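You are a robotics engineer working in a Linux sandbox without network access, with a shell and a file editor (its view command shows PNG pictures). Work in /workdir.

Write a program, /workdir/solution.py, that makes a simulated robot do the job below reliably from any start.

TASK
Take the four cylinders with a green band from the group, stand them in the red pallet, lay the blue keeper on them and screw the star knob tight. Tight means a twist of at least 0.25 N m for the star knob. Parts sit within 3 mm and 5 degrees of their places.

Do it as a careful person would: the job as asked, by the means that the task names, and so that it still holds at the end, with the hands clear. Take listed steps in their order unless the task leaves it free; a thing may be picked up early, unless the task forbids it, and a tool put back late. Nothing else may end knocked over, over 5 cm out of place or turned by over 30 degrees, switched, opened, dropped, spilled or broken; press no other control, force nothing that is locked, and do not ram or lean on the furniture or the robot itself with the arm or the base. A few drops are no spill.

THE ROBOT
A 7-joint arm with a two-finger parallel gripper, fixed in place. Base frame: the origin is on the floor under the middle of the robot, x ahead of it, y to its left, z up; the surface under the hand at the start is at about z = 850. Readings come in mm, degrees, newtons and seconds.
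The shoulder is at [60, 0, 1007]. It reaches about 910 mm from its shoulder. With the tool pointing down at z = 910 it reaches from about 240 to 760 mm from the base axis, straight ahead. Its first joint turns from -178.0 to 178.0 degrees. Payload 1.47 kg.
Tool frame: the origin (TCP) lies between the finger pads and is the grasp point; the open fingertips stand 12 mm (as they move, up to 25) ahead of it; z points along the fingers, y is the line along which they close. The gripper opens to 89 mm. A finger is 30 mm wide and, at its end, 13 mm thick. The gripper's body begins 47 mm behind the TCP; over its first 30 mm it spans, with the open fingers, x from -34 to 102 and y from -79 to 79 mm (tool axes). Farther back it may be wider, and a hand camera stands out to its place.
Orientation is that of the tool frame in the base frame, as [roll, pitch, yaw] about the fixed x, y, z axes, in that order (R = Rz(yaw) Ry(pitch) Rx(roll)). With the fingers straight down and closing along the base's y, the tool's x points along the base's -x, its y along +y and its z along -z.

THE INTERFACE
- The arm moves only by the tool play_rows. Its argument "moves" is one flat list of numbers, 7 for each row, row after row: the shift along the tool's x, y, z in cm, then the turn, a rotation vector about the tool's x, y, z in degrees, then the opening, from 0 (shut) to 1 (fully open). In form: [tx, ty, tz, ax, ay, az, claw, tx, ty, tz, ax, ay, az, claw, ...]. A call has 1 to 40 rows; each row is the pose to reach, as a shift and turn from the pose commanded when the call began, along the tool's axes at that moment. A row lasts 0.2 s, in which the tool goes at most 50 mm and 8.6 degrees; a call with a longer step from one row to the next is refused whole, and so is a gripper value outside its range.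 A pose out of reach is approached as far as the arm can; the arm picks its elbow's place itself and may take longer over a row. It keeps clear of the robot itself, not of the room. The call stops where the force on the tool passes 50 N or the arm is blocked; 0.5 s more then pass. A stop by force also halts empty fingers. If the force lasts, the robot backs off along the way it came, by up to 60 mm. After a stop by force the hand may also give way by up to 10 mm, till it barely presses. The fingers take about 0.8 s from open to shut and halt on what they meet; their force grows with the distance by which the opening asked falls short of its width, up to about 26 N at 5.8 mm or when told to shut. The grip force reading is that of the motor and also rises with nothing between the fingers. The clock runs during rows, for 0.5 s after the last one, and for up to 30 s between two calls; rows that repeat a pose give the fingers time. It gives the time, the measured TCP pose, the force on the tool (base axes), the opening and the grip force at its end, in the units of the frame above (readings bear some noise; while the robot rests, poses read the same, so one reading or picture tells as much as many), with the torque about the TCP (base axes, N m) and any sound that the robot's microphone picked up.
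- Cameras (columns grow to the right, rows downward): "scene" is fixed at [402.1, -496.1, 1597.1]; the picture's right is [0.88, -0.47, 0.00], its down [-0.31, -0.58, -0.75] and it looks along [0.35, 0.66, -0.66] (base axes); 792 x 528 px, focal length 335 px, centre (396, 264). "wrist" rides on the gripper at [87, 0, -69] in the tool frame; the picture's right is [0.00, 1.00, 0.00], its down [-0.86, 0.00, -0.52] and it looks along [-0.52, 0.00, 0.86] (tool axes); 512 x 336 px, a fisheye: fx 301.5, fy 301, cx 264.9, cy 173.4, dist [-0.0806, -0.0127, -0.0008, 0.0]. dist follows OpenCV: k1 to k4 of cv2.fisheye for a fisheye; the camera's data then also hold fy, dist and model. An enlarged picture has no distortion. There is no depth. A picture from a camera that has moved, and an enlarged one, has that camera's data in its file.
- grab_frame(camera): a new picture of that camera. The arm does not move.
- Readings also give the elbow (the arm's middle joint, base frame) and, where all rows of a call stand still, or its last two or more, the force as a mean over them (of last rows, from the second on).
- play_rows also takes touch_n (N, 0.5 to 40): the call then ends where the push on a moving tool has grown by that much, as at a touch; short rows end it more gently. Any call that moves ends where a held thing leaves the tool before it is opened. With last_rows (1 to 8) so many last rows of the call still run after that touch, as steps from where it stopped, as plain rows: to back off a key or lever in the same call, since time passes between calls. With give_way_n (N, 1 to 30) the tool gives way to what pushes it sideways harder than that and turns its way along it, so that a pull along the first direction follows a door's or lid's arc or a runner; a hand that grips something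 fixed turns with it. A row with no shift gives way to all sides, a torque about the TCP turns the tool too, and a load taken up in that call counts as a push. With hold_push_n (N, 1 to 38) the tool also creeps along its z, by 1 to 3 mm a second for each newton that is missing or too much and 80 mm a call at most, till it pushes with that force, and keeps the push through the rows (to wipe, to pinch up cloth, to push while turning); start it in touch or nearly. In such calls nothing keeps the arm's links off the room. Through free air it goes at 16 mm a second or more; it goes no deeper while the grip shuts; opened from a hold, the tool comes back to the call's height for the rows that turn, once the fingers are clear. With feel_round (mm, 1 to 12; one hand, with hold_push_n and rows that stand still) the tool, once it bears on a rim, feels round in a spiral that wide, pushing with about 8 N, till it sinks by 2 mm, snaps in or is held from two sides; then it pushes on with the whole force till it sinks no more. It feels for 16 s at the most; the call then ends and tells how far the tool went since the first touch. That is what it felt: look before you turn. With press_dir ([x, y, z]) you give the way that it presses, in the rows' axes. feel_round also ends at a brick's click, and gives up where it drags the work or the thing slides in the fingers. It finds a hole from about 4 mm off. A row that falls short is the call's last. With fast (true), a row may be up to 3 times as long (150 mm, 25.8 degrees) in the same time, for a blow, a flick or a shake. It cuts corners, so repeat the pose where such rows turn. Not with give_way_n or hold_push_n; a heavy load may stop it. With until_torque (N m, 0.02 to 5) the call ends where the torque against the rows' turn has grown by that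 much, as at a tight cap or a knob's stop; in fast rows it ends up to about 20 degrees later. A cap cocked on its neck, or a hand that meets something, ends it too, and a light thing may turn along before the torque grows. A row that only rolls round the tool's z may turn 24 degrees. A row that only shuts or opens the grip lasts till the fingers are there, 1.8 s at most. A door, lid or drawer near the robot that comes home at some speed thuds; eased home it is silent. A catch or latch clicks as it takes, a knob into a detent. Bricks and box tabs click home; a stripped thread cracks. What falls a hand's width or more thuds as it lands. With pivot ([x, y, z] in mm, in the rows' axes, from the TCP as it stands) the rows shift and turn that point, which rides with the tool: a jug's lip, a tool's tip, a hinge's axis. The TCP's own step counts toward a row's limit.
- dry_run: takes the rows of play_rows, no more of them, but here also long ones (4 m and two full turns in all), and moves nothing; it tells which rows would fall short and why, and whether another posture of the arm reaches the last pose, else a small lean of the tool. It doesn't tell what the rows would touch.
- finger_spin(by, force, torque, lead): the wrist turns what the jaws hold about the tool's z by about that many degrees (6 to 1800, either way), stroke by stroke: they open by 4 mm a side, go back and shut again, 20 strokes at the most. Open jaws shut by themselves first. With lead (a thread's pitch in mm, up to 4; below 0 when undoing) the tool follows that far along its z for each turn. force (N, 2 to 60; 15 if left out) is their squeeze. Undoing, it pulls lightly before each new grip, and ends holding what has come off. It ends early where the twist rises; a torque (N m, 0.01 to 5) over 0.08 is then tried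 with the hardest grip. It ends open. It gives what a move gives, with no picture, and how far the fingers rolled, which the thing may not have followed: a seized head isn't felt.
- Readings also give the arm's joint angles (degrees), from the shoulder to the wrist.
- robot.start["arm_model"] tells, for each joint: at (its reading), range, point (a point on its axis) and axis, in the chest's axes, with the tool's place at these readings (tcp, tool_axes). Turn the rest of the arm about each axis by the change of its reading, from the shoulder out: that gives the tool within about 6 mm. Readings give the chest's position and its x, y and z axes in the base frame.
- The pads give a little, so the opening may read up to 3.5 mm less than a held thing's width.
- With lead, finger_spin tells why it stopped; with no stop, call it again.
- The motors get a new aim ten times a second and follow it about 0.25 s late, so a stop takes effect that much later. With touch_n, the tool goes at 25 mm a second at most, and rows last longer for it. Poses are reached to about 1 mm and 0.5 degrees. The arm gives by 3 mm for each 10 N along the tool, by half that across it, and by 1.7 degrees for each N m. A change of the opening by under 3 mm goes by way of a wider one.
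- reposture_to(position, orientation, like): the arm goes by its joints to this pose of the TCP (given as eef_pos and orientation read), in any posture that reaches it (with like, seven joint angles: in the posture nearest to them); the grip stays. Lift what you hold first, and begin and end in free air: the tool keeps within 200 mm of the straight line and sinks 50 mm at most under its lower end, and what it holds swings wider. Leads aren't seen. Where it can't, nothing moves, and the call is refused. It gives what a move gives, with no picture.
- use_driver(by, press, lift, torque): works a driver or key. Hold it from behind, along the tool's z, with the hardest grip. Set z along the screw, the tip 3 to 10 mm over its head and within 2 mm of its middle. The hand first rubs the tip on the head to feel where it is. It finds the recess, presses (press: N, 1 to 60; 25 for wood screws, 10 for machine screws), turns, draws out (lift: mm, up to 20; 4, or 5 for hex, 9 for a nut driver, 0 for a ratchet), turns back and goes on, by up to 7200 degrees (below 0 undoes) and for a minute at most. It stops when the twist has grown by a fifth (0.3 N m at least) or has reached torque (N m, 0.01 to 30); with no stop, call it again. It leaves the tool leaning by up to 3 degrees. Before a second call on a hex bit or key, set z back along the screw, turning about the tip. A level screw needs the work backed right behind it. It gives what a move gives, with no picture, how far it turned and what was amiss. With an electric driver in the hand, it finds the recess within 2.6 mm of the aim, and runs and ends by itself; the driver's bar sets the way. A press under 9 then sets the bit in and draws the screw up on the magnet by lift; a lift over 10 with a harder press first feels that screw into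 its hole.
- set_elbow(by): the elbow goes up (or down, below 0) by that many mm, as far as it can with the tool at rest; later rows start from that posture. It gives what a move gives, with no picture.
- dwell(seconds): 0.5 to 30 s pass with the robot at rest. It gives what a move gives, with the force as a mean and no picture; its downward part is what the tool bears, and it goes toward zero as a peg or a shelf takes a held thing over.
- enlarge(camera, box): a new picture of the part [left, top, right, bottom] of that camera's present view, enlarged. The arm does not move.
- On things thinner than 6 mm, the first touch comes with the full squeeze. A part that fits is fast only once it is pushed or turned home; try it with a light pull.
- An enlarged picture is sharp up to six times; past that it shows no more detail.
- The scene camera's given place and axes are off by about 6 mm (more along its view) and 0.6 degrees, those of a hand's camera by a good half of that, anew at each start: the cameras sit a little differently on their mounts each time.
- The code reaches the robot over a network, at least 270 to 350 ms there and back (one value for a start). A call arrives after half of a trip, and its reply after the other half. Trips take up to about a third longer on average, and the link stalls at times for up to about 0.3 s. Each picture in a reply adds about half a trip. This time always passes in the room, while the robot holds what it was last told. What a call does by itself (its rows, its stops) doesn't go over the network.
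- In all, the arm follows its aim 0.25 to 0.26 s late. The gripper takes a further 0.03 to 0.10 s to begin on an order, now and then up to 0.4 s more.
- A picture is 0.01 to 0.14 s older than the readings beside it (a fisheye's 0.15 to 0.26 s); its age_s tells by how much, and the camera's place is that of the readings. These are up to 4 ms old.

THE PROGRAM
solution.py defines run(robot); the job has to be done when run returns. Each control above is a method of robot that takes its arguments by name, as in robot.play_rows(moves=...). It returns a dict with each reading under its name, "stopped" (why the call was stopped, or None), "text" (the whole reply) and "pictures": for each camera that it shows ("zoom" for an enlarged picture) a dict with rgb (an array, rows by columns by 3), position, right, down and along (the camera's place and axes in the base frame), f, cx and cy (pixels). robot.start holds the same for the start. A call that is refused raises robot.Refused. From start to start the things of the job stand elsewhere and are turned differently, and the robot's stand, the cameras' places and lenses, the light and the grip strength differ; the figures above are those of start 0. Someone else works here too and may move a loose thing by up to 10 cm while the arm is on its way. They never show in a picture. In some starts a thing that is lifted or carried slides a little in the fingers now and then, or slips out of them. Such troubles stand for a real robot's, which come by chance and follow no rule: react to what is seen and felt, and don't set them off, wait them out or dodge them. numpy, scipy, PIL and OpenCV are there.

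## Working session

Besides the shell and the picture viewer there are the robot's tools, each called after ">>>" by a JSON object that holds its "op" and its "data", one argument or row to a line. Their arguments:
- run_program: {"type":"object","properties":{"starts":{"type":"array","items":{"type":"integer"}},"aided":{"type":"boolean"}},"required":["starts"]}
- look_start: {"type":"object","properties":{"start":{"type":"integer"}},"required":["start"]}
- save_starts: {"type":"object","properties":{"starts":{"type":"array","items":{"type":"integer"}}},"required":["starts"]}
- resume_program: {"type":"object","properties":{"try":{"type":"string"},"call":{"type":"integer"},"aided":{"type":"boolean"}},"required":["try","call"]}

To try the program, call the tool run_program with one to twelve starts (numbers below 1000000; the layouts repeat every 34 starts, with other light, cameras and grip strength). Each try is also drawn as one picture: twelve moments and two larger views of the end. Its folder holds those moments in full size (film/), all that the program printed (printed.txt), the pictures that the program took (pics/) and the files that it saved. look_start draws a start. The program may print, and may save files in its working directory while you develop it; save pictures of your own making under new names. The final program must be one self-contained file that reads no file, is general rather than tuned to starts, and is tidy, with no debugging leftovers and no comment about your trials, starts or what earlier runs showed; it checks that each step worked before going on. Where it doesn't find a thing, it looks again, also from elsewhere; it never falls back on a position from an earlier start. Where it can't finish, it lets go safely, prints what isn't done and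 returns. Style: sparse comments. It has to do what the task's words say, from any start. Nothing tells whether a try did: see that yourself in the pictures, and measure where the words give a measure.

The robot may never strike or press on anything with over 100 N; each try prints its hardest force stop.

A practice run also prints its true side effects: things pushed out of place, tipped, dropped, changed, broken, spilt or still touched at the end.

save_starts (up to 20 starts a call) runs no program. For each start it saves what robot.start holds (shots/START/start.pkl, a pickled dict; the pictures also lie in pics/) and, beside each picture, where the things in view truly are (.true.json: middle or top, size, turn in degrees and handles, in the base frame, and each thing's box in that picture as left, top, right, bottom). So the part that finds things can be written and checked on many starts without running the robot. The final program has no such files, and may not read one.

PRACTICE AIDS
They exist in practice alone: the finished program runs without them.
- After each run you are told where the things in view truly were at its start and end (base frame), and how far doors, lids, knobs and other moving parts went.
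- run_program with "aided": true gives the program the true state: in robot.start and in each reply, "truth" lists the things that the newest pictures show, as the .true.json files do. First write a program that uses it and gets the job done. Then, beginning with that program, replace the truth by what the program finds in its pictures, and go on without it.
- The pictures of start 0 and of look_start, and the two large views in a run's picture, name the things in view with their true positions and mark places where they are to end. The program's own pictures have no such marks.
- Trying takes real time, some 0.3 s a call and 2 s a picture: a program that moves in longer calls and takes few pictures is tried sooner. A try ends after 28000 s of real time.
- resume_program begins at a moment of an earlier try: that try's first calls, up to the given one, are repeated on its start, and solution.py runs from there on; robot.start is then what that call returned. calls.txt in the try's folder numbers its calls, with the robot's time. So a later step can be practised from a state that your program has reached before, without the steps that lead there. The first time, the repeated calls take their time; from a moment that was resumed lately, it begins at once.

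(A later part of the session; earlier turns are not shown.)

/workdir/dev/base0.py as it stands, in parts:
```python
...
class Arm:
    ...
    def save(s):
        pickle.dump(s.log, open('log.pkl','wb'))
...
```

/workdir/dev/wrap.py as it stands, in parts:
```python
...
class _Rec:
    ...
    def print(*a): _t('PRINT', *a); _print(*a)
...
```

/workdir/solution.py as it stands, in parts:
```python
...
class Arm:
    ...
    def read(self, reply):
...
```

```bash
cd /workdir && sed -n 760,1190p solution.py
```

```text
    @staticmethod
    def identify(kind, place, views):
        """The best fit among the ways that this kind of part can rest."""
        best = kind(place)
        for guesses, spread in kind.rests(place):
            rough = [guess.fitted(views, spread, (14, 9, 5, 3)) for guess in guesses]
            rough.sort(key=lambda part: -part.support.mean())
            best = max([best] + [part.fitted(views, spread, (3, 2, 1.5)) for part in rough[:3]],
                       key=lambda part: part.support.mean())
            if best.support.mean() > 0.65:
                break
        return best

    def find(self, kind, places):
        for place in places[:4]:
            place = at(place, TABLE + (45 if kind is Cylinder else 20))
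            views = self.inspect(place, kind.SIZE)
            part = self.identify(kind, place, views)
            if part.seen and part.shows_in(views) and all(norm(part.t - seat.t) > 6 for seat in self.seats(kind)):
                return part
        raise Setback(f"the {kind.NAME} was not found")

    def seats(self, kind):
        pallet = self.pallet
        if kind is Cylinder:
            return [Cylinder(pallet.t + pallet.R @ p + (Pallet.FLOOR + Cylinder.HALF) * Z) for p in Pallet.POCKETS]
        return [kind(pallet.t + (Keeper.SEAT if kind is Keeper else Pallet.STUD - Knob.ENTRY) * Z, pallet.R)]

    def review(self):
        """Finds the pallet and what sits in its places."""
        known = self.pallet
        for place in sorted(self.map.places[Pallet][:3], key=lambda p: apart(p, known.t) if known else 0):
            views = self.inspect(at(place, TABLE + 70), Pallet.SIZE)
            pallet = known and known.fitted(views, Pallet.SPREAD)
            if not known or not pallet.seen:
                pallet = self.identify(Pallet, place, views)
            if pallet.seen:
                break
        else:
            raise Setback("the pallet was not found")
        if not known or apart(known.t, pallet.t) > 2 or abs(wrap(yaw_of(known.R) - yaw_of(pallet.R), 90)) > 1.5:
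            self.pallet = pallet
        self.loaded = [seat for seat in self.seats(Keeper) if seat.shows_in(views)]
        self.loaded += [seat for seat in self.seats(Cylinder) if self.loaded or seat.shows_in(views)]
        return views

    def calibrate(self, views):
        """Finds the camera's true mount from views of the pallet with the wrist turned all round."""
        angle = heading(self.pallet.t)
        place = polar(angle, np.clip(apart(self.pallet.t, SHOULDER), 250, 615), TABLE + 235)
        for twist in (135, 45, -45, -135):
            self.travel(place, hand(angle - twist))
            views.append(self.arm.look(self.pallet.t + 27 * Z, 140))
        before = self.arm.mount.copy()
        pallet = self.pallet.fitted(views, (5, 5, 0.1, 0.01, 0.01, 3), (10, 6, 4, 2.5, 1.5, 1.5),
                                    mount_spread=(4, 4, 4, 0.4, 0.4, 0.4))
        if np.median(pallet.support) < 0.5:
            self.arm.mount[:] = before
            raise Setback("the views of the pallet do not agree")
        self.pallet, self.calibrated = pallet, True
        self.withdraw()

    def chart(self, parts=(), without=None):
        """The ground with the pallet, the standing tubes and these parts on it."""
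        outline = self.pallet.solids()[0]
        near_pallet = cv2.dilate(footprint(outline), disc(15))
        tubes = [tube for tube in self.map.tubes
                 if not lookup(near_pallet, tube.t) and (without is None or apart(tube.t, without.t) > 30)]
        solids = [s for part in (self.pallet, *self.loaded, *tubes, *parts) for s in part.solids()]
        keepers = [at(p, TABLE) for p in self.map.places[Keeper][:1] if not isinstance(without, Keeper)]
        knobs = [at(p, TABLE) for p in self.map.places[Knob][:1] if not isinstance(without, Knob)]
        solids += [p + drum(85, 0, 46) for p in keepers if not lookup(near_pallet, p)]
        solids += [p + drum(22, 0, 35) for p in knobs if not lookup(near_pallet, p)]
        return Ground(solids, self.map.clutter * (1 - cv2.dilate(near_pallet, disc(25))))

    # ---- moving

    def in_hand(self):
        return type(self.held)(self.arm.p + self.arm.R @ self.held.t, self.arm.R @ self.held.R)

    def take_on(self, part):
        self.held = type(part)((part.t - self.arm.p) @ self.arm.R, self.arm.R.T @ part.R)

    def travel(self, p, R):
        """A load goes slowly and stops at a touch; it goes on if it has only slid a little."""
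        arm, held = self.arm, self.held
        for _ in range(4):
            cloud = np.vstack([gripper(arm.opening)] + (self.held.solids() if held else []))
            end = p + R @ (held.t - self.held.t) if held else p
            ps, Rs = self.ground.route(arm.aim_p, arm.aim_R, end, R, cloud, low=bool(held))
            if ps[0, 2] > arm.aim_p[2] + 3:
                self.require(arm.move(ps[0], step=12), "rising")
            if not held:
                return self.require(arm.follow([*ps[1:], end], [*Rs[1:], R], 30), "travelling")
            if arm.follow([*ps[1:], end], [*Rs[1:], R], 20, touch_n=4):
                return
            if not arm.reply["stopped"]:
                break
            if type(held) is Cylinder and arm.reply["contact_force"][2] > -2:
                self.release()
                raise Setback(f"the {held.NAME} has slipped")
            if not self.examine() or norm(self.held.t - held.t) > 18:
                break
        self.require(False, f"carrying the {held.NAME}")

    def require(self, done, doing):
        if not done:
            self.misses.append(self.arm.target)
            raise Setback(f"the arm {'was stopped' if self.arm.reply['stopped'] else 'fell short'} while {doing}")

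    def withdraw(self):
        """Takes the empty hand straight up from the work, then to where it can move freely."""
        arm = self.arm
        if arm.p[2] < TABLE + 290:
            angle = np.clip(heading(arm.p), -75, 100)
            self.travel(polar(angle, np.clip(apart(arm.p, SHOULDER), 350, 540), TABLE + 310),
                        hand(angle - twist_of(arm.aim_p, arm.aim_R)))

    def settle(self, p, R):
        for _ in range(3):
            self.require(self.arm.move(p, R, step=10), "aligning")
            if norm(self.arm.p - p) < 0.8:
                break

    # ---- picking up

    @staticmethod
    def grasps(part):
        """Tool poses that hold the part, each with the part as it then lies in the hand."""
        kind = type(part)
        ends = [part.R] + ([part.R @ DOWN] if kind is Cylinder else [])
        for R in [R for R in ends if kind is not Cylinder or tilt_of(R) < 120]:
            axis, tilt = R[:, 2], tilt_of(R)
            if 20 < tilt < 160:
                yaws = np.degrees(np.arctan2(axis[1], axis[0])) + np.array([0, 180])
            else:
                yaws = np.degrees(np.arctan2(R[1, 0], R[0, 0])) + np.arange(0, 360, 60 if kind is Knob else 10)
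            hold = part.t + axis * (8 if kind is Knob and tilt > 120 else kind.HOLD)
            floor = max(TABLE + 2, np.vstack(part.solids())[:, 2].min() + 1)
            if kind is Keeper or kind is Knob and tilt > 160:
                floor = part.solids()[0][:, 2].max() - 2 * (kind is Keeper)
            for yaw in yaws:
                level = np.degrees(np.arctan2(-axis @ turn(Z * yaw) @ X, axis[2]))
                for pitch in level % 5 + np.arange(-60, 60, 5):
                    if tilt < 20 and abs(pitch) > 35:
                        continue
                    tool = hand(yaw, pitch)
                    p = hold - kind.DEPTH * tool[:, 2]
                    lowest = p[2] + 23.5 * tool[2, 2] - 15 * abs(tool[2, 0])
                    p = p + max(0, floor + 1 - lowest) * Z
                    yield p, tool, pitch, wrap(level - pitch), kind((part.t - p) @ tool, tool.T @ R)

    def costs(self, ps, Rs, opening, lift):
        """Of working at each pose; those near a pose that the arm has missed cost more."""
        costs = self.ground.cost(ps, Rs, gripper(opening), lift)
        for p, R in self.misses:
            costs += 6 * (apart(ps, p) < 45) * np.exp(-(norm(turn_of(R.T @ Rs)) / 35) ** 2)
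        return costs

    def placings(self, held, goals):
        """The tool poses that bring the held part to each goal, and their costs."""
        Rs = np.array([goal.R @ held.R.T for goal in goals])
        ps = np.array([goal.t for goal in goals]) - Rs @ held.t
        costs = self.costs(ps, Rs, held.WIDTH + 14, held.LIFT)
        if type(held) is Knob:
            costs += abs(twist_of(ps, Rs) - STROKE_START) / 20
        return ps, Rs, costs - np.array([apart(goal.t, SHOULDER) for goal in goals]) / 40

    def choose_grasp(self, part, goals):
        options = list(self.grasps(part))
        ps, Rs, pitches, slants, helds = zip(*options)
        ps, Rs, pitches, slants = np.array(ps), np.array(Rs), np.array(pitches), np.array(slants)
        costs = self.costs(ps, Rs, part.WIDTH + 22, part.LIFT)
        costs += (pitches / 22) ** 2 + (slants / 18) ** 2 + self.chance.uniform(0, 0.5, len(costs))
        onward = {}
        for slant in np.unique(np.round(slants[np.isfinite(costs)])):
            held = helds[np.flatnonzero(np.round(slants) == slant)[0]]
            onward[slant] = np.inf if abs(slant) > part.SLANT else self.placings(held, goals)[2].min()
        if not onward:
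            self.misses.append((part.t, DOWN))
            raise Setback(f"the {part.NAME} cannot be gripped where it is")
        limit = DETOUR - max(apart(goal.t, SHOULDER) for goal in goals) / 40
        best = np.argmin(costs + [min(onward.get(slant, np.inf), limit) for slant in np.round(slants)])
        return ps[best], Rs[best], helds[best]

    def grip(self, part, goals):
        arm = self.arm
        self.ground = self.chart(without=part)
        p, R, held = self.choose_grasp(part, goals)
        clear, self.ground = self.ground, self.chart([part], without=part)
        arm.set_fingers(part.WIDTH + 22)
        top = np.vstack(part.solids())[:, 2].max()
        above = at(p, top + 40)
        self.travel(above, R)
        part = type(part)(p + R @ held.t, R @ held.R)
        closer = part.fitted([arm.look(part.t, part.SIZE)], (4, 4, 0.7, 0.7, 0.7, 4))
        if closer.support[0] < 0.35:
            raise Setback(f"the {part.NAME} is no longer where it was")
        if type(part) is Knob:
            R = turn(Z * yaw_of(closer.R @ part.R.T)) @ R
        p = closer.t - R @ held.t
        self.settle(at(p, above[2]), R)
        self.require(arm.move(p, R, step=5, touch_n=4), f"reaching for the {part.NAME}")
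        self.take_on(closer)
        self.held.t[1] = held.t[1]
        arm.set_fingers(0)
        if not arm.holding:
            raise Setback(f"the fingers closed beside the {part.NAME}")
        self.ground = clear

    def examine(self):
        """Measures how the part lies between the fingers now; tells whether it was seen there."""
        arm = self.arm
        if not arm.holding:
            raise Setback(f"the {self.held.NAME} has left the fingers")
        part = self.in_hand()
        view = arm.look(part.t, part.SIZE * 0.7)
        best, merit = None, 0.3
        for slide, angle in ((0, 0), (12, 0), (25, 0), *product((0, 20), (15, -15, 30, -30, 45, -45))):
            R = turn(arm.R[:, 1] * angle)
            guess = type(part)(arm.p + R @ (part.t - arm.p) - slide * Z, R @ part.R)
            fit = guess.fitted([view], (5, 0.4, 5, 0.7, 6, 3), (8, 5, 3, 2, 1.5), axes=arm.R)
            if fit.support[0] - norm(fit.t - part.t) / 200 > merit:
                best, merit = fit, fit.support[0] - norm(fit.t - part.t) / 200
            if merit > 0.5:
                break
        if best:
            self.take_on(best)
        return best is not None

    # ---- setting down

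    def release(self):
        arm, part = self.arm, self.in_hand()
        arm.set_fingers(arm.opening + 15)
        self.held = None
        self.ground = self.chart([part], without=part)
        self.rise(np.vstack(part.solids())[:, 2].max() + 35)

    def rise(self, z):
        arm = self.arm
        while z > arm.aim_p[2] and slack(at(arm.aim_p, z), arm.aim_R) < 2:
            z -= 3
        if z > arm.aim_p[2]:
            self.require(arm.move(at(arm.aim_p, z), step=10), "rising")

    def choose_spot(self):
        """A tool pose that sets the held part on free ground, as nearly upright as the hand can turn it."""
        arm, held, part = self.arm, self.held, self.in_hand()
        free = self.map.bare * self.ground.is_bare(GRID)
        room = cv2.distanceTransform(free, cv2.DIST_L2, 5) * CELL - norm(held.SOLIDS[0][:, :2]).max()
        merit = np.minimum(room, 70) * 3 - apart(GRID, part.t) - 3 * np.maximum(abs(RADII - 480) - 140, 0)
        spots = peaks(np.float32(np.where(room > 15, merit, -1e4)), -1e3, 50)[:5]
        upright = turn(swing(part.R[:, 2], Z)) @ part.R
        for tilt in held.TILTS if spots else ():
            R = turn(unit(at(arm.R[:, 1], 0)) * tilt) @ upright
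            low = (np.vstack(held.SOLIDS) @ R.T)[:, 2].min()
            goals = [type(held)(at(spot, TABLE - low + 4), spin @ R) for spot in spots for spin in SPINS]
            ps, Rs, costs = self.placings(held, goals)
            costs += apart(ps, arm.p) / 25 + abs(twist_of(ps, Rs) - twist_of(arm.p, arm.R)) / 100
            costs += [np.inf if not self.ground.is_bare(goal.solids()[0]).all() else 0 for goal in goals]
            if abs(tilt) > 20:
                # A part that lies across the arm's way is the easiest to stand up.
                costs += [6 * abs(goal.R[:, 2] @ unit(at(goal.t - SHOULDER, 0))) for goal in goals]
                costs += self.chance.uniform(0, 4, len(costs))
            costs[tilt_of(Rs @ DOWN) > 62] = np.inf
            if np.isfinite(costs.min()):
                return ps[costs.argmin()], Rs[costs.argmin()], tilt
        raise Setback(f"there is no free spot for the {held.NAME}")

    def set_aside(self):
        arm = self.arm
        p, R, tilt = self.choose_spot()
        self.travel(p + 22 * Z, R)
        self.examine()
        if not tilt:
            R = turn(swing(self.in_hand().R[:, 2], Z)) @ arm.R
            self.require(arm.move(arm.aim_p, R, step=10), "aligning")
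        arm.move(p - 30 * Z, R, step=1.5, touch_n=4)
        self.release()

    def sight(self, goal):
        """Makes sure that the pallet is still under the hand; a cylinder's goal follows it."""
        below = self.loaded[0] if type(goal) is Knob else self.pallet
        fit = below.fitted([self.arm.look(goal.t, 120)], (1, 1, 0.01, 0.01, 0.01, 0.5), (6, 4, 2.5, 1.5))
        if fit.support[0] < 0.1:
            self.ground = self.chart([Zone(self.pallet.t)])
            raise Setback("the pallet is no longer where it was")
        if type(goal) is not Cylinder:
            return goal
        self.pallet = fit
        return Cylinder(fit.t + fit.R @ below.R.T @ (goal.t - below.t), goal.R)

    def insert(self, goals):
        """Takes the held part to the best goal and lowers it in; tells whether it could."""
        arm, kind = self.arm, type(self.held)
        ps, Rs, costs = self.placings(self.held, goals)
        best = costs.argmin()
        if not np.isfinite(costs[best]) or tilt_of(self.held.R @ DOWN) > kind.SLANT + 4:
            return False
        goal = goals[best]
        self.travel(ps[best] + (kind.ENTRY + 12) * Z, Rs[best])
        for nudge in NUDGES[:8 if kind is Cylinder else None]:
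            goal = self.sight(goal)
            if not self.examine():
                raise Setback(f"the {kind.NAME} is not seen between the fingers")
            R = goal.R @ self.held.R.T
            p = goal.t - R @ self.held.t + goal.R @ nudge
            self.settle(p + (kind.ENTRY + 5) * Z, R)
            arm.move(p - 4 * Z, R, step=1.5, touch_n=kind.PUSH)
            if kind is Knob and arm.holding:
                arm.press(5)
            if self.examine() and self.in_hand().t[2] < goal.t[2] + 3.5:
                return True
            self.require(arm.move(at(arm.aim_p, p[2] + kind.ENTRY + 8), R, step=6), "backing out")
        raise Setback(f"the {kind.NAME} does not go into its place")

    # ---- the steps

    def load(self, kind, places, seats, spins):
        """Fetches a part and puts it in; tells whether it is there, still held."""
        goals = [kind(seat.t, spin @ seat.R) for seat in seats for spin in spins]
        self.grip(self.find(kind, places), goals)
        self.require(self.arm.move(self.arm.aim_p + 26 * Z, step=6), "lifting")
        self.examine()
        if self.insert(goals):
            return True
        self.set_aside()
        return False

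    def tighten(self):
        """Screws down the knob, which is on the stud and between the fingers."""
        arm, self.held = self.arm, None
        for _ in range(20):
            back = 60 * round((STROKE_START - arm.reply["joint angles"][6]) / 60)
            if back:
                if arm.holding:
                    arm.set_fingers(Knob.WIDTH + 18)
                Rs = [hand(yaw_of(arm.R @ DOWN) - back * share) for share in (0.5, 1)]
                self.require(arm.follow([at(self.pallet.t, arm.p[2])] * 2, Rs), "turning back")
            stop = arm.spin(by=180, lead=LEAD, torque=TIGHT)["stopped"]
            if stop:
                break
        if "torque asked for" not in (stop or ""):
            raise Setback(f"the knob did not get tight ({stop or 'it turns freely'})")
        self.tight = True
        arm.spin(by=30, lead=LEAD, torque=FIRM)

    def advance(self):
        """Does the next step that the pallet needs; tells whether the job is finished."""
        self.survey()
        views = self.review()
        self.ground = self.chart()
        if not self.calibrated:
            self.calibrate(views)
        empty = [seat for seat in self.seats(Cylinder) if all(apart(seat.t, other.t) > 5 for other in self.loaded)]
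        if empty:
            self.remaining = f"{len(empty)} cylinder(s), the keeper and the knob"
            places = [p for p in self.map.places[Cylinder] if all(apart(p, seat.t) > 40 for seat in self.loaded)]
            places[:len(empty)] = sorted(places[:len(empty)], key=lambda p: (
                apart(p, self.pallet.t) > 120, sum(apart(p, miss) < 70 for miss, _ in self.misses),
                apart(p, SHOULDER)))
            if self.load(Cylinder, places, empty, SPINS):
                self.release()
        elif len(self.loaded) == 4:
            self.remaining = "the keeper and the knob"
            if self.load(Keeper, self.map.places[Keeper], self.seats(Keeper), SPINS[::9]):
                self.release()
        else:
            self.remaining = "the knob"
            return self.fasten(views)
        return False

    def fasten(self, views):
        """Puts on the knob and tightens it; tells whether it is seen to be down on the keeper."""
        seat, = self.seats(Knob)
        knob = max((Knob(seat.t - 4 * Z, turn(Z * yaw)).fitted(views, (2, 2, 6, 1, 1, 15)) for yaw in (0, 20, 40)),
                   key=lambda part: part.support.mean())
        if knob.seen and apart(knob.t, seat.t) < 5:
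            if self.tight and knob.t[2] < self.pallet.t[2] + Keeper.SEAT + Keeper.TOP + 3.5:
                return True
            self.grip(Knob(knob.t, turn(Z * yaw_of(knob.R))), [Knob(knob.t, spin) for spin in SPINS])
            self.tighten()
        elif self.load(Knob, self.map.places[Knob], [Knob(seat.t)], SPINS):
            self.tighten()
        return False

    def recover(self):
        """Leaves the hand empty and clear of the work."""
        arm = self.arm
        if self.held and arm.holding:
            self.rise(arm.p[2] + 20)
            self.examine()
            self.set_aside()
        self.held = None
        if arm.claw == 0:
            arm.set_fingers(70)
        self.rise(TABLE + 160)
        self.withdraw()

    def give_up(self):
        """Lets go on a free spot, or else on whatever lies under the hand."""
        with suppress(Setback):
            return self.recover()
        with suppress(Setback):
            if self.arm.holding:
                self.arm.move(at(self.arm.aim_p, TABLE), step=2, touch_n=4)
            self.held = None
            self.recover()


def run(robot):
    job = Job(robot)
    for _ in range(ROUNDS):
        try:
            job.recover()
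            if job.advance():
                print("Done: four cylinders and the keeper are on the pallet, and the knob is tight.")
                return
            job.stalls = 0
        except (Setback, ValueError, cv2.error) as setback:
            job.stalls += 1
            print(f"Setback: {setback}.")
            if job.stalls == STALLS:
                break
    job.give_up()
    print(f"Not done: {job.remaining}.")
```

```bash
cd /workdir && python - <<'E'
import ast,re
src=open('solution.py').read()
t=ast.parse(src)
defs=set()
for n in ast.walk(t):
    if isinstance(n,(ast.FunctionDef,ast.ClassDef)): defs.add(n.name)
    if isinstance(n,ast.Name) and isinstance(n.ctx,ast.Store): defs.add(n.id)
    if isinstance(n,ast.Attribute) and isinstance(n.ctx,ast.Store): defs.add(n.attr)
used=set()
for n in ast.walk(t):
    if isinstance(n,ast.Name) and isinstance(n.ctx,ast.Load): used.add(n.id)
    if isinstance(n,ast.Attribute) and isinstance(n.ctx,ast.Load): used.add(n.attr)
print('unused',defs-used)
# per function unused locals/args
for f in ast.walk(t):
    if isinstance(f,ast.FunctionDef):
        st={n.id for n in ast.walk(f) if isinstance(n,ast.Name) and isinstance(n.ctx,ast.Store)}|{a.arg for a in f.args.args}
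        ld={n.id for n in ast.walk(f) if isinstance(n,ast.Name) and isinstance(n.ctx,ast.Load)}
        u=st-ld-{'_','self'}
        if u: print(f.name,u)
print('max line',max(map(len,src.splitlines())))
print(re.findall(r'open\(|pickle|truth|import os|sleep|imwrite|\.save',src))
E
md5sum solution.py; cp solution.py dev/final_candidate_1.py
```

```text
unused {'run', '_', '__init__'}
max line 115
[]
d4d38fb97e6de4a59521b13bf27bdf43  solution.py
```

>>> {"op": "run_program", "data": {
  "starts": [204,207,210,213,216,219,222,225,228,231,234,237],
  "aided": false
}}

```text
start 204: the program ran to its end; ended at 971 s after 370 calls; force stops 0; side effects: none; picture: runs/035_start204/film.png
truly, at the start (base frame, mm): transfer pallet middle [186.0, 324.0, 936.0], turned 77.0 degrees; banded cylinder middle [324.0, 483.0, 909.0], turned 151.0 degrees; banded cylinder middle [544.0, 306.0, 909.0], turned 142.0 degrees; banded cylinder middle [363.0, 696.0, 909.0], turned 90.0 degrees; banded cylinder middle [184.0, 575.0, 909.0], turned -93.0 degrees; keeper cross middle [403.0, 110.0, 874.0], turned -20.0 degrees; star knob middle [549.0, 103.0, 869.0], turned -30.0 degrees; black cylinder middle [490.0, 443.0, 909.0], turned 66.0 degrees; black cylinder middle [564.0, 443.0, 909.0], turned 103.0 degrees; keeper tray middle [436.0, 98.0, 857.0], turned -20.0 degrees; black cylinder middle [488.0, 517.0, 909.0], turned 29.0 degrees; black cylinder middle [560.0, 517.0, 909.0], turned 140.0 degrees; black cylinder middle [484.0, 590.0, 909.0], turned -8.0 degrees
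truly, at the end (base frame, mm): transfer pallet middle [186.0, 324.0, 936.0], turned 77.0 degrees; banded cylinder middle [239.0, 358.0, 921.0], turned 101.0 degrees; banded cylinder middle [152.0, 378.0, 921.0], turned 173.0 degrees; banded cylinder middle [131.0, 291.0, 921.0], turned 100.0 degrees; banded cylinder middle [218.0, 270.0, 921.0], turned 57.0 degrees; keeper cross middle [185.0, 325.0, 988.0], turned -13.0 degrees; star knob middle [186.0, 324.0, 1023.0], turned 135.0 degrees
Done: four cylinders and the keeper are on the pallet, and the knob is tight.

start 207: the program ran to its end; ended at 1208 s after 462 calls; force stops 0; side effects: none; picture: runs/035_start207/film.png
truly, at the start (base frame, mm): transfer pallet middle [150.0, 611.0, 936.0], turned -114.0 degrees; banded cylinder middle [342.0, 392.0, 909.0], turned -100.0 degrees; banded cylinder middle [283.0, 714.0, 909.0], turned 158.0 degrees; banded cylinder middle [260.0, 471.0, 909.0], turned 52.0 degrees; banded cylinder middle [572.0, 367.0, 909.0], turned 156.0 degrees; keeper cross middle [332.0, 228.0, 872.0], turned 45.0 degrees; star knob middle [618.0, 167.0, 865.0], turned 111.0 degrees
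truly, at the end (base frame, mm): transfer pallet middle [150.0, 611.0, 936.0], turned -114.0 degrees; banded cylinder middle [209.0, 633.0, 921.0], turned -162.0 degrees; banded cylinder middle [173.0, 551.0, 921.0], turned -141.0 degrees; banded cylinder middle [127.0, 670.0, 921.0], turned 63.0 degrees; banded cylinder middle [91.0, 588.0, 921.0], turned -24.0 degrees; keeper cross middle [149.0, 611.0, 988.0], turned 156.0 degrees; star knob middle [150.0, 611.0, 1023.0], turned -96.0 degrees
Setback: the keeper has left the fingers.
Setback: the keeper has left the fingers.
Done: four cylinders and the keeper are on the pallet, and the knob is tight.

start 210: the program ran to its end; ended at 1254 s after 544 calls; force stops 0; side effects: none; picture: runs/035_start210/film.png
truly, at the start (base frame, mm): transfer pallet middle [192.0, 398.0, 936.0], turned 105.0 degrees; banded cylinder middle [-7.0, 744.0, 909.0], turned 146.0 degrees; banded cylinder middle [112.0, 634.0, 909.0], turned 133.0 degrees; banded cylinder middle [372.0, 352.0, 909.0], turned -116.0 degrees; banded cylinder middle [166.0, 554.0, 909.0], turned 161.0 degrees; keeper cross middle [448.0, 613.0, 872.0], turned -133.0 degrees; star knob middle [557.0, 399.0, 865.0], turned 97.0 degrees
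truly, at the end (base frame, mm): transfer pallet middle [192.0, 398.0, 936.0], turned 105.0 degrees; banded cylinder middle [160.0, 344.0, 921.0], turned -91.0 degrees; banded cylinder middle [247.0, 367.0, 921.0], turned 84.0 degrees; banded cylinder middle [137.0, 429.0, 921.0], turned 173.0 degrees; banded cylinder middle [225.0, 452.0, 921.0], turned 131.0 degrees; keeper cross middle [192.0, 398.0, 988.0], turned -76.0 degrees; star knob middle [192.0, 398.0, 1023.0], turned 134.0 degrees
Setback: the banded cylinder was not found.
Setback: the banded cylinder was not found.
Setback: the banded cylinder was not found.
Setback: the banded cylinder has slipped.
Done: four cylinders and the keeper are on the pallet, and the knob is tight.

start 213: the program ran to its end; ended at 1066 s after 407 calls; force stops 0; side effects: none; picture: runs/035_start213/film.png
truly, at the start (base frame, mm): transfer pallet middle [271.0, 243.0, 936.0], turned -45.0 degrees; banded cylinder middle [236.0, 599.0, 909.0], turned -110.0 degrees; banded cylinder middle [282.0, 443.0, 909.0], turned -104.0 degrees; banded cylinder middle [613.0, 256.0, 909.0], turned 147.0 degrees; banded cylinder middle [332.0, 533.0, 909.0], turned -128.0 degrees; keeper cross middle [499.0, 79.0, 874.0], turned -57.0 degrees; star knob middle [392.0, 405.0, 865.0], turned -130.0 degrees
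truly, at the end (base frame, mm): transfer pallet middle [271.0, 243.0, 936.0], turned -45.0 degrees; banded cylinder middle [271.0, 180.0, 921.0], turned 70.0 degrees; banded cylinder middle [272.0, 306.0, 921.0], turned -99.0 degrees; banded cylinder middle [207.0, 244.0, 921.0], turned -33.0 degrees; banded cylinder middle [333.0, 243.0, 921.0], turned -147.0 degrees; keeper cross middle [270.0, 243.0, 988.0], turned 45.0 degrees; star knob middle [271.0, 243.0, 1023.0], turned -127.0 degrees
Setback: the banded cylinder is no longer where it was.
Done: four cylinders and the keeper are on the pallet, and the knob is tight.

start 216: the program ran to its end; ended at 963 s after 365 calls; force stops 0; side effects: none; picture: runs/035_start216/film.png
truly, at the start (base frame, mm): transfer pallet middle [200.0, 393.0, 936.0], turned 150.0 degrees; banded cylinder middle [313.0, 656.0, 909.0], turned -150.0 degrees; banded cylinder middle [633.0, 370.0, 909.0], turned 140.0 degrees; banded cylinder middle [444.0, 365.0, 909.0], turned 22.0 degrees; banded cylinder middle [248.0, 598.0, 909.0], turned -130.0 degrees; keeper cross middle [364.0, 209.0, 872.0], turned 41.0 degrees; star knob middle [567.0, 156.0, 869.0], turned 44.0 degrees; keeper tray middle [521.0, 182.0, 857.0], turned -52.0 degrees
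truly, at the end (base frame, mm): transfer pallet middle [200.0, 393.0, 936.0], turned 150.0 degrees; banded cylinder middle [216.0, 330.0, 921.0], turned -150.0 degrees; banded cylinder middle [138.0, 376.0, 921.0], turned 60.0 degrees; banded cylinder middle [184.0, 454.0, 921.0], turned 32.0 degrees; banded cylinder middle [261.0, 409.0, 921.0], turned 159.0 degrees; keeper cross middle [200.0, 393.0, 988.0], turned 60.0 degrees; star knob middle [200.0, 393.0, 1023.0], turned -166.0 degrees
Done: four cylinders and the keeper are on the pallet, and the knob is tight.

start 219: the program ran to its end; ended at 991 s after 363 calls; force stops 0; side effects: none; picture: runs/035_start219/film.png
truly, at the start (base frame, mm): transfer pallet middle [337.0, 327.0, 936.0], turned 119.0 degrees; banded cylinder middle [403.0, 578.0, 909.0], turned -93.0 degrees; banded cylinder middle [444.0, 477.0, 909.0], turned -53.0 degrees; banded cylinder middle [501.0, 441.0, 909.0], turned 133.0 degrees; banded cylinder middle [576.0, 367.0, 909.0], turned 121.0 degrees; keeper cross middle [669.0, 86.0, 872.0], turned -74.0 degrees; star knob middle [684.0, 294.0, 865.0], turned -169.0 degrees; keeper tray middle [517.0, 111.0, 857.0], turned -38.0 degrees
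truly, at the end (base frame, mm): transfer pallet middle [337.0, 327.0, 936.0], turned 119.0 degrees; banded cylinder middle [318.0, 266.0, 921.0], turned -122.0 degrees; banded cylinder middle [354.0, 388.0, 921.0], turned -123.0 degrees; banded cylinder middle [397.0, 309.0, 921.0], turned 22.0 degrees; banded cylinder middle [275.0, 344.0, 921.0], turned -139.0 degrees; keeper cross middle [336.0, 327.0, 988.0], turned 29.0 degrees; star knob middle [337.0, 327.0, 1023.0], turned -66.0 degrees
Done: four cylinders and the keeper are on the pallet, and the knob is tight.

start 222: the program ran to its end; ended at 1212 s after 494 calls; force stops 0; side effects: none; picture: runs/035_start222/film.png
truly, at the start (base frame, mm): transfer pallet middle [268.0, 325.0, 936.0], turned -62.0 degrees; banded cylinder middle [312.0, 615.0, 909.0], turned 61.0 degrees; banded cylinder middle [449.0, 420.0, 909.0], turned 136.0 degrees; banded cylinder middle [533.0, 356.0, 909.0], turned -105.0 degrees; banded cylinder middle [420.0, 546.0, 909.0], turned 33.0 degrees; keeper cross middle [477.0, 157.0, 873.0], turned 65.0 degrees; star knob middle [593.0, 293.0, 865.0], turned -56.0 degrees
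truly, at the end (base frame, mm): transfer pallet middle [268.0, 325.0, 936.0], turned -62.0 degrees; banded cylinder middle [249.0, 264.0, 921.0], turned -88.0 degrees; banded cylinder middle [286.0, 385.0, 921.0], turned 115.0 degrees; banded cylinder middle [329.0, 305.0, 921.0], turned -134.0 degrees; banded cylinder middle [208.0, 344.0, 921.0], turned 173.0 degrees; keeper cross middle [268.0, 325.0, 988.0], turned 28.0 degrees; star knob middle [268.0, 325.0, 1023.0], turned 125.0 degrees
Setback: the banded cylinder does not go into its place.
Setback: the banded cylinder is no longer where it was.
Done: four cylinders and the keeper are on the pallet, and the knob is tight.

start 225: the program ran to its end; ended at 959 s after 360 calls; force stops 0; side effects: none; picture: runs/035_start225/film.png
truly, at the start (base frame, mm): transfer pallet middle [408.0, 66.0, 936.0], turned 56.0 degrees; banded cylinder middle [643.0, 247.0, 909.0], turned -161.0 degrees; banded cylinder middle [596.0, 69.0, 909.0], turned -149.0 degrees; banded cylinder middle [620.0, -13.0, 909.0], turned 158.0 degrees; banded cylinder middle [670.0, 148.0, 909.0], turned -22.0 degrees; keeper cross middle [634.0, -240.0, 871.0], turned 81.0 degrees; star knob middle [501.0, -340.0, 869.0], turned 14.0 degrees; keeper tray middle [476.0, -230.0, 857.0], turned -90.0 degrees; black cylinder middle [710.0, -83.0, 909.0], turned 21.0 degrees
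truly, at the end (base frame, mm): transfer pallet middle [408.0, 66.0, 936.0], turned 56.0 degrees; banded cylinder middle [346.0, 54.0, 921.0], turned -152.0 degrees; banded cylinder middle [470.0, 78.0, 921.0], turned -99.0 degrees; banded cylinder middle [397.0, 128.0, 921.0], turned -132.0 degrees; banded cylinder middle [420.0, 3.0, 921.0], turned -82.0 degrees; keeper cross middle [408.0, 66.0, 988.0], turned 145.0 degrees; star knob middle [408.0, 66.0, 1023.0], turned 134.0 degrees
Done: four cylinders and the keeper are on the pallet, and the knob is tight.

start 228: the program ran to its end; ended at 1160 s after 439 calls; force stops 0; side effects: none; picture: runs/035_start228/film.png
truly, at the start (base frame, mm): transfer pallet middle [261.0, 262.0, 936.0], turned -135.0 degrees; banded cylinder middle [357.0, 547.0, 909.0], turned 137.0 degrees; banded cylinder middle [412.0, 500.0, 909.0], turned 42.0 degrees; banded cylinder middle [591.0, 276.0, 909.0], turned 43.0 degrees; banded cylinder middle [119.0, 393.0, 909.0], turned -140.0 degrees; keeper cross middle [487.0, 9.0, 873.0], turned 143.0 degrees; star knob middle [646.0, 101.0, 869.0], turned 91.0 degrees; black cylinder middle [525.0, 408.0, 909.0], turned 66.0 degrees; black cylinder middle [523.0, 481.0, 909.0], turned 29.0 degrees
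truly, at the end (base frame, mm): transfer pallet middle [298.0, 301.0, 936.0], turned -136.0 degrees; banded cylinder middle [298.0, 237.0, 921.0], turned -58.0 degrees; banded cylinder middle [235.0, 303.0, 921.0], turned 92.0 degrees; banded cylinder middle [362.0, 301.0, 921.0], turned 13.0 degrees; banded cylinder middle [300.0, 364.0, 921.0], turned 140.0 degrees; keeper cross middle [298.0, 301.0, 988.0], turned -136.0 degrees; star knob middle [298.0, 301.0, 1023.0], turned -127.0 degrees
Setback: the views of the pallet do not agree.
Setback: the banded cylinder has slipped.
Done: four cylinders and the keeper are on the pallet, and the knob is tight.

start 231: the program ran to its end; ended at 1132 s after 460 calls; force stops 0; side effects: none; picture: runs/035_start231/film.png
truly, at the start (base frame, mm): transfer pallet middle [186.0, 357.0, 936.0], turned -115.0 degrees; banded cylinder middle [282.0, 639.0, 909.0], turned 98.0 degrees; banded cylinder middle [380.0, 315.0, 909.0], turned 144.0 degrees; banded cylinder middle [442.0, 377.0, 909.0], turned 80.0 degrees; banded cylinder middle [525.0, 313.0, 909.0], turned -45.0 degrees; keeper cross middle [643.0, 134.0, 872.0], turned -45.0 degrees; star knob middle [367.0, 70.0, 865.0], turned -18.0 degrees; black cylinder middle [490.0, 443.0, 909.0], turned 66.0 degrees; black cylinder middle [488.0, 517.0, 909.0], turned 29.0 degrees; black cylinder middle [484.0, 590.0, 909.0], turned -8.0 degrees; black cylinder middle [564.0, 443.0, 909.0], turned 103.0 degrees
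truly, at the end (base frame, mm): transfer pallet middle [186.0, 357.0, 936.0], turned -115.0 degrees; banded cylinder middle [127.0, 335.0, 921.0], turned 98.0 degrees; banded cylinder middle [208.0, 298.0, 921.0], turned 109.0 degrees; banded cylinder middle [164.0, 416.0, 921.0], turned 109.0 degrees; banded cylinder middle [246.0, 379.0, 921.0], turned -103.0 degrees; keeper cross middle [186.0, 357.0, 988.0], turned -25.0 degrees; star knob middle [186.0, 357.0, 1023.0], turned 16.0 degrees
Setback: the banded cylinder has slipped.
Setback: the banded cylinder has slipped.
Done: four cylinders and the keeper are on the pallet, and the knob is tight.

start 234: the program ran to its end; ended at 1036 s after 404 calls; force stops 0; side effects: none; picture: runs/035_start234/film.png
truly, at the start (base frame, mm): transfer pallet middle [208.0, 327.0, 936.0], turned 42.0 degrees; banded cylinder middle [398.0, 616.0, 909.0], turned 25.0 degrees; banded cylinder middle [595.0, 257.0, 909.0], turned 25.0 degrees; banded cylinder middle [304.0, 582.0, 909.0], turned -168.0 degrees; banded cylinder middle [395.0, 438.0, 909.0], turned 145.0 degrees; keeper cross middle [362.0, 84.0, 872.0], turned 93.0 degrees; star knob middle [492.0, 178.0, 869.0], turned -142.0 degrees
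truly, at the end (base frame, mm): transfer pallet middle [208.0, 327.0, 936.0], turned 42.0 degrees; banded cylinder middle [205.0, 264.0, 921.0], turned 105.0 degrees; banded cylinder middle [211.0, 391.0, 921.0], turned 25.0 degrees; banded cylinder middle [144.0, 330.0, 921.0], turned -18.0 degrees; banded cylinder middle [272.0, 324.0, 921.0], turned 155.0 degrees; keeper cross middle [208.0, 327.0, 988.0], turned -138.0 degrees; star knob middle [208.0, 327.0, 1023.0], turned 4.0 degrees
Setback: the banded cylinder has slipped.
Done: four cylinders and the keeper are on the pallet, and the knob is tight.

start 237: the program ran to its end; ended at 947 s after 363 calls; force stops 0; side effects: none; picture: runs/035_start237/film.png
truly, at the start (base frame, mm): transfer pallet middle [178.0, 340.0, 936.0], turned 91.0 degrees; banded cylinder middle [250.0, 676.0, 909.0], turned -120.0 degrees; banded cylinder middle [532.0, 358.0, 909.0], turned -71.0 degrees; banded cylinder middle [387.0, 417.0, 909.0], turned 148.0 degrees; banded cylinder middle [357.0, 485.0, 909.0], turned -132.0 degrees; keeper cross middle [449.0, 35.0, 873.0], turned 151.0 degrees; star knob middle [538.0, 144.0, 869.0], turned 79.0 degrees; keeper tray middle [482.0, 141.0, 857.0], turned -29.0 degrees
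truly, at the end (base frame, mm): transfer pallet middle [178.0, 340.0, 936.0], turned 91.0 degrees; banded cylinder middle [134.0, 295.0, 921.0], turned -109.0 degrees; banded cylinder middle [223.0, 296.0, 921.0], turned 169.0 degrees; banded cylinder middle [222.0, 384.0, 921.0], turned 127.0 degrees; banded cylinder middle [131.0, 384.0, 921.0], turned -82.0 degrees; keeper cross middle [178.0, 339.0, 988.0], turned -179.0 degrees; star knob middle [178.0, 340.0, 1023.0], turned -106.0 degrees
Done: four cylinders and the keeper are on the pallet, and the knob is tight.
```

```bash
cd /workdir && ls runs/035_start228 && cat runs/035_start228/printed.txt | head -20 && for s in 204 207 210 213 216 219 222 225 228 231 234 237; do echo "== $s"; grep finger_spin runs/035_start$s/calls.txt | tail -3 | cut -c1-260; done
```

```text
calls.txt
film
film.png
pics
printed.txt
solution.py
Setback: the views of the pallet do not agree.
Setback: the banded cylinder has slipped.
Done: four cylinders and the keeper are on the pallet, and the knob is tight.
== 204
343 899.1 s finger_spin
346 919.6 s finger_spin
347 931.9 s finger_spin
== 207
435 1132.0 s finger_spin
438 1152.9 s finger_spin
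439 1165.3 s finger_spin
== 210
516 1183.3 s finger_spin
519 1204.0 s finger_spin
520 1216.1 s finger_spin
== 213
380 990.1 s finger_spin
383 1010.8 s finger_spin
384 1023.4 s finger_spin
== 216
338 891.8 s finger_spin
341 912.6 s finger_spin
342 924.8 s finger_spin
== 219
336 913.8 s finger_spin
339 934.9 s finger_spin
340 947.3 s finger_spin
== 222
467 1140.4 s finger_spin
470 1161.1 s finger_spin
471 1173.4 s finger_spin
== 225
333 884.9 s finger_spin
336 905.6 s finger_spin
337 917.9 s finger_spin
== 228
412 1084.0 s finger_spin
415 1105.1 s finger_spin
416 1117.4 s finger_spin
== 231
433 1058.0 s finger_spin
436 1078.9 s finger_spin
437 1091.4 s finger_spin
== 234
377 965.4 s finger_spin
380 986.1 s finger_spin
381 998.3 s finger_spin
== 237
336 874.6 s finger_spin
339 895.4 s finger_spin
340 907.6 s finger_spin
```

View /workdir/runs/035_start228/film.png

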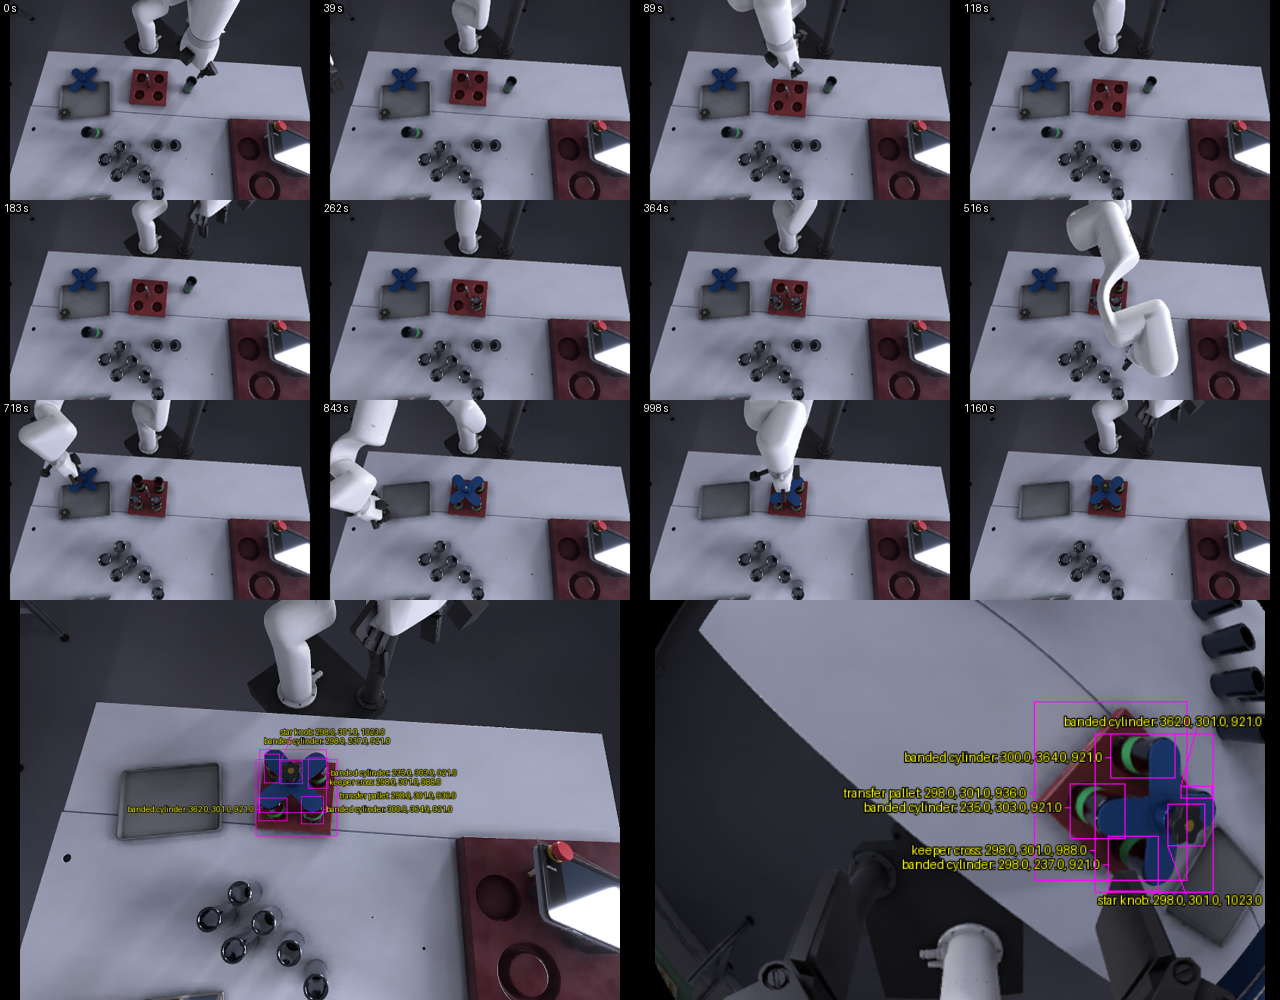

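```bash
cd /workdir && python - <<'E'
from PIL import Image, ImageDraw
ss=[204,207,210,213,216,219,222,225,228,231,234,237]
import glob
W=Image.new('RGB',(4*400,3*400))
for i,s in enumerate(ss):
    fs=sorted(glob.glob(f'runs/035_start{s}/pics/*zoom*.png'))
    im=Image.open(fs[-2]).convert('RGB'); im.thumbnail((400,400))
    ImageDraw.Draw(im).text((4,4),str(s),fill='yellow')
    W.paste(im,((i%4)*400,(i//4)*400))
W.save('dev/final_ends.png')
E
ls runs/035_start210/pics | head -80 | tr '\n' ' '; echo; cat dev/t9.py; sed -n 1,3p runs/035_start222/calls.txt
```

```text
000_scene.json 000_scene.png 000_wrist.json 000_wrist.png 006_wrist.json 006_wrist.png 009_wrist.json 009_wrist.png 011_wrist.json 011_wrist.png 014_wrist.json 014_wrist.png 017_wrist.json 017_wrist.png 019_wrist.json 019_wrist.png 021_wrist.json 021_wrist.png 024_wrist.json 024_wrist.png 026_wrist.json 026_wrist.png 029_wrist.json 029_wrist.png 031_wrist.json 031_wrist.png 034_zoom.json 034_zoom.png 036_zoom.json 036_zoom.png 038_zoom.json 038_zoom.png 041_zoom.json 041_zoom.png 044_zoom.json 044_zoom.png 047_zoom.json 047_zoom.png 050_zoom.json 050_zoom.png 055_zoom.json 055_zoom.png 058_zoom.json 058_zoom.png 060_zoom.json 060_zoom.png 064_zoom.json 064_zoom.png 073_zoom.json 073_zoom.png 078_zoom.json 078_zoom.png 079_zoom.json 079_zoom.png 082_zoom.json 082_zoom.png 091_wrist.json 091_wrist.png 093_wrist.json 093_wrist.png 095_wrist.json 095_wrist.png 098_wrist.json 098_wrist.png 100_wrist.json 100_wrist.png 102_wrist.json 102_wrist.png 104_wrist.json 104_wrist.png 107_zoom.json 107_zoom.png 109_zoom.json 109_zoom.png 111_zoom.json 111_zoom.png 113_zoom.json 113_zoom.png 116_zoom.json 116_zoom.png 
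from rv import *
import sys
for a in sys.argv[1:]:
    n,i=a.split(':');r=Run(n);i=int(i)
    for j in range(i-1,i+1):
        nm,k,rep=r.L[j]
        print(j,nm,{x:(len(v)//7 if x=='moves' else v) for x,v in k.items()})
        print(rep['text'][:700] if isinstance(rep,dict) else rep)
1 3.0 s play_rows
2 4.5 s play_rows
3 6.1 s play_rows
```

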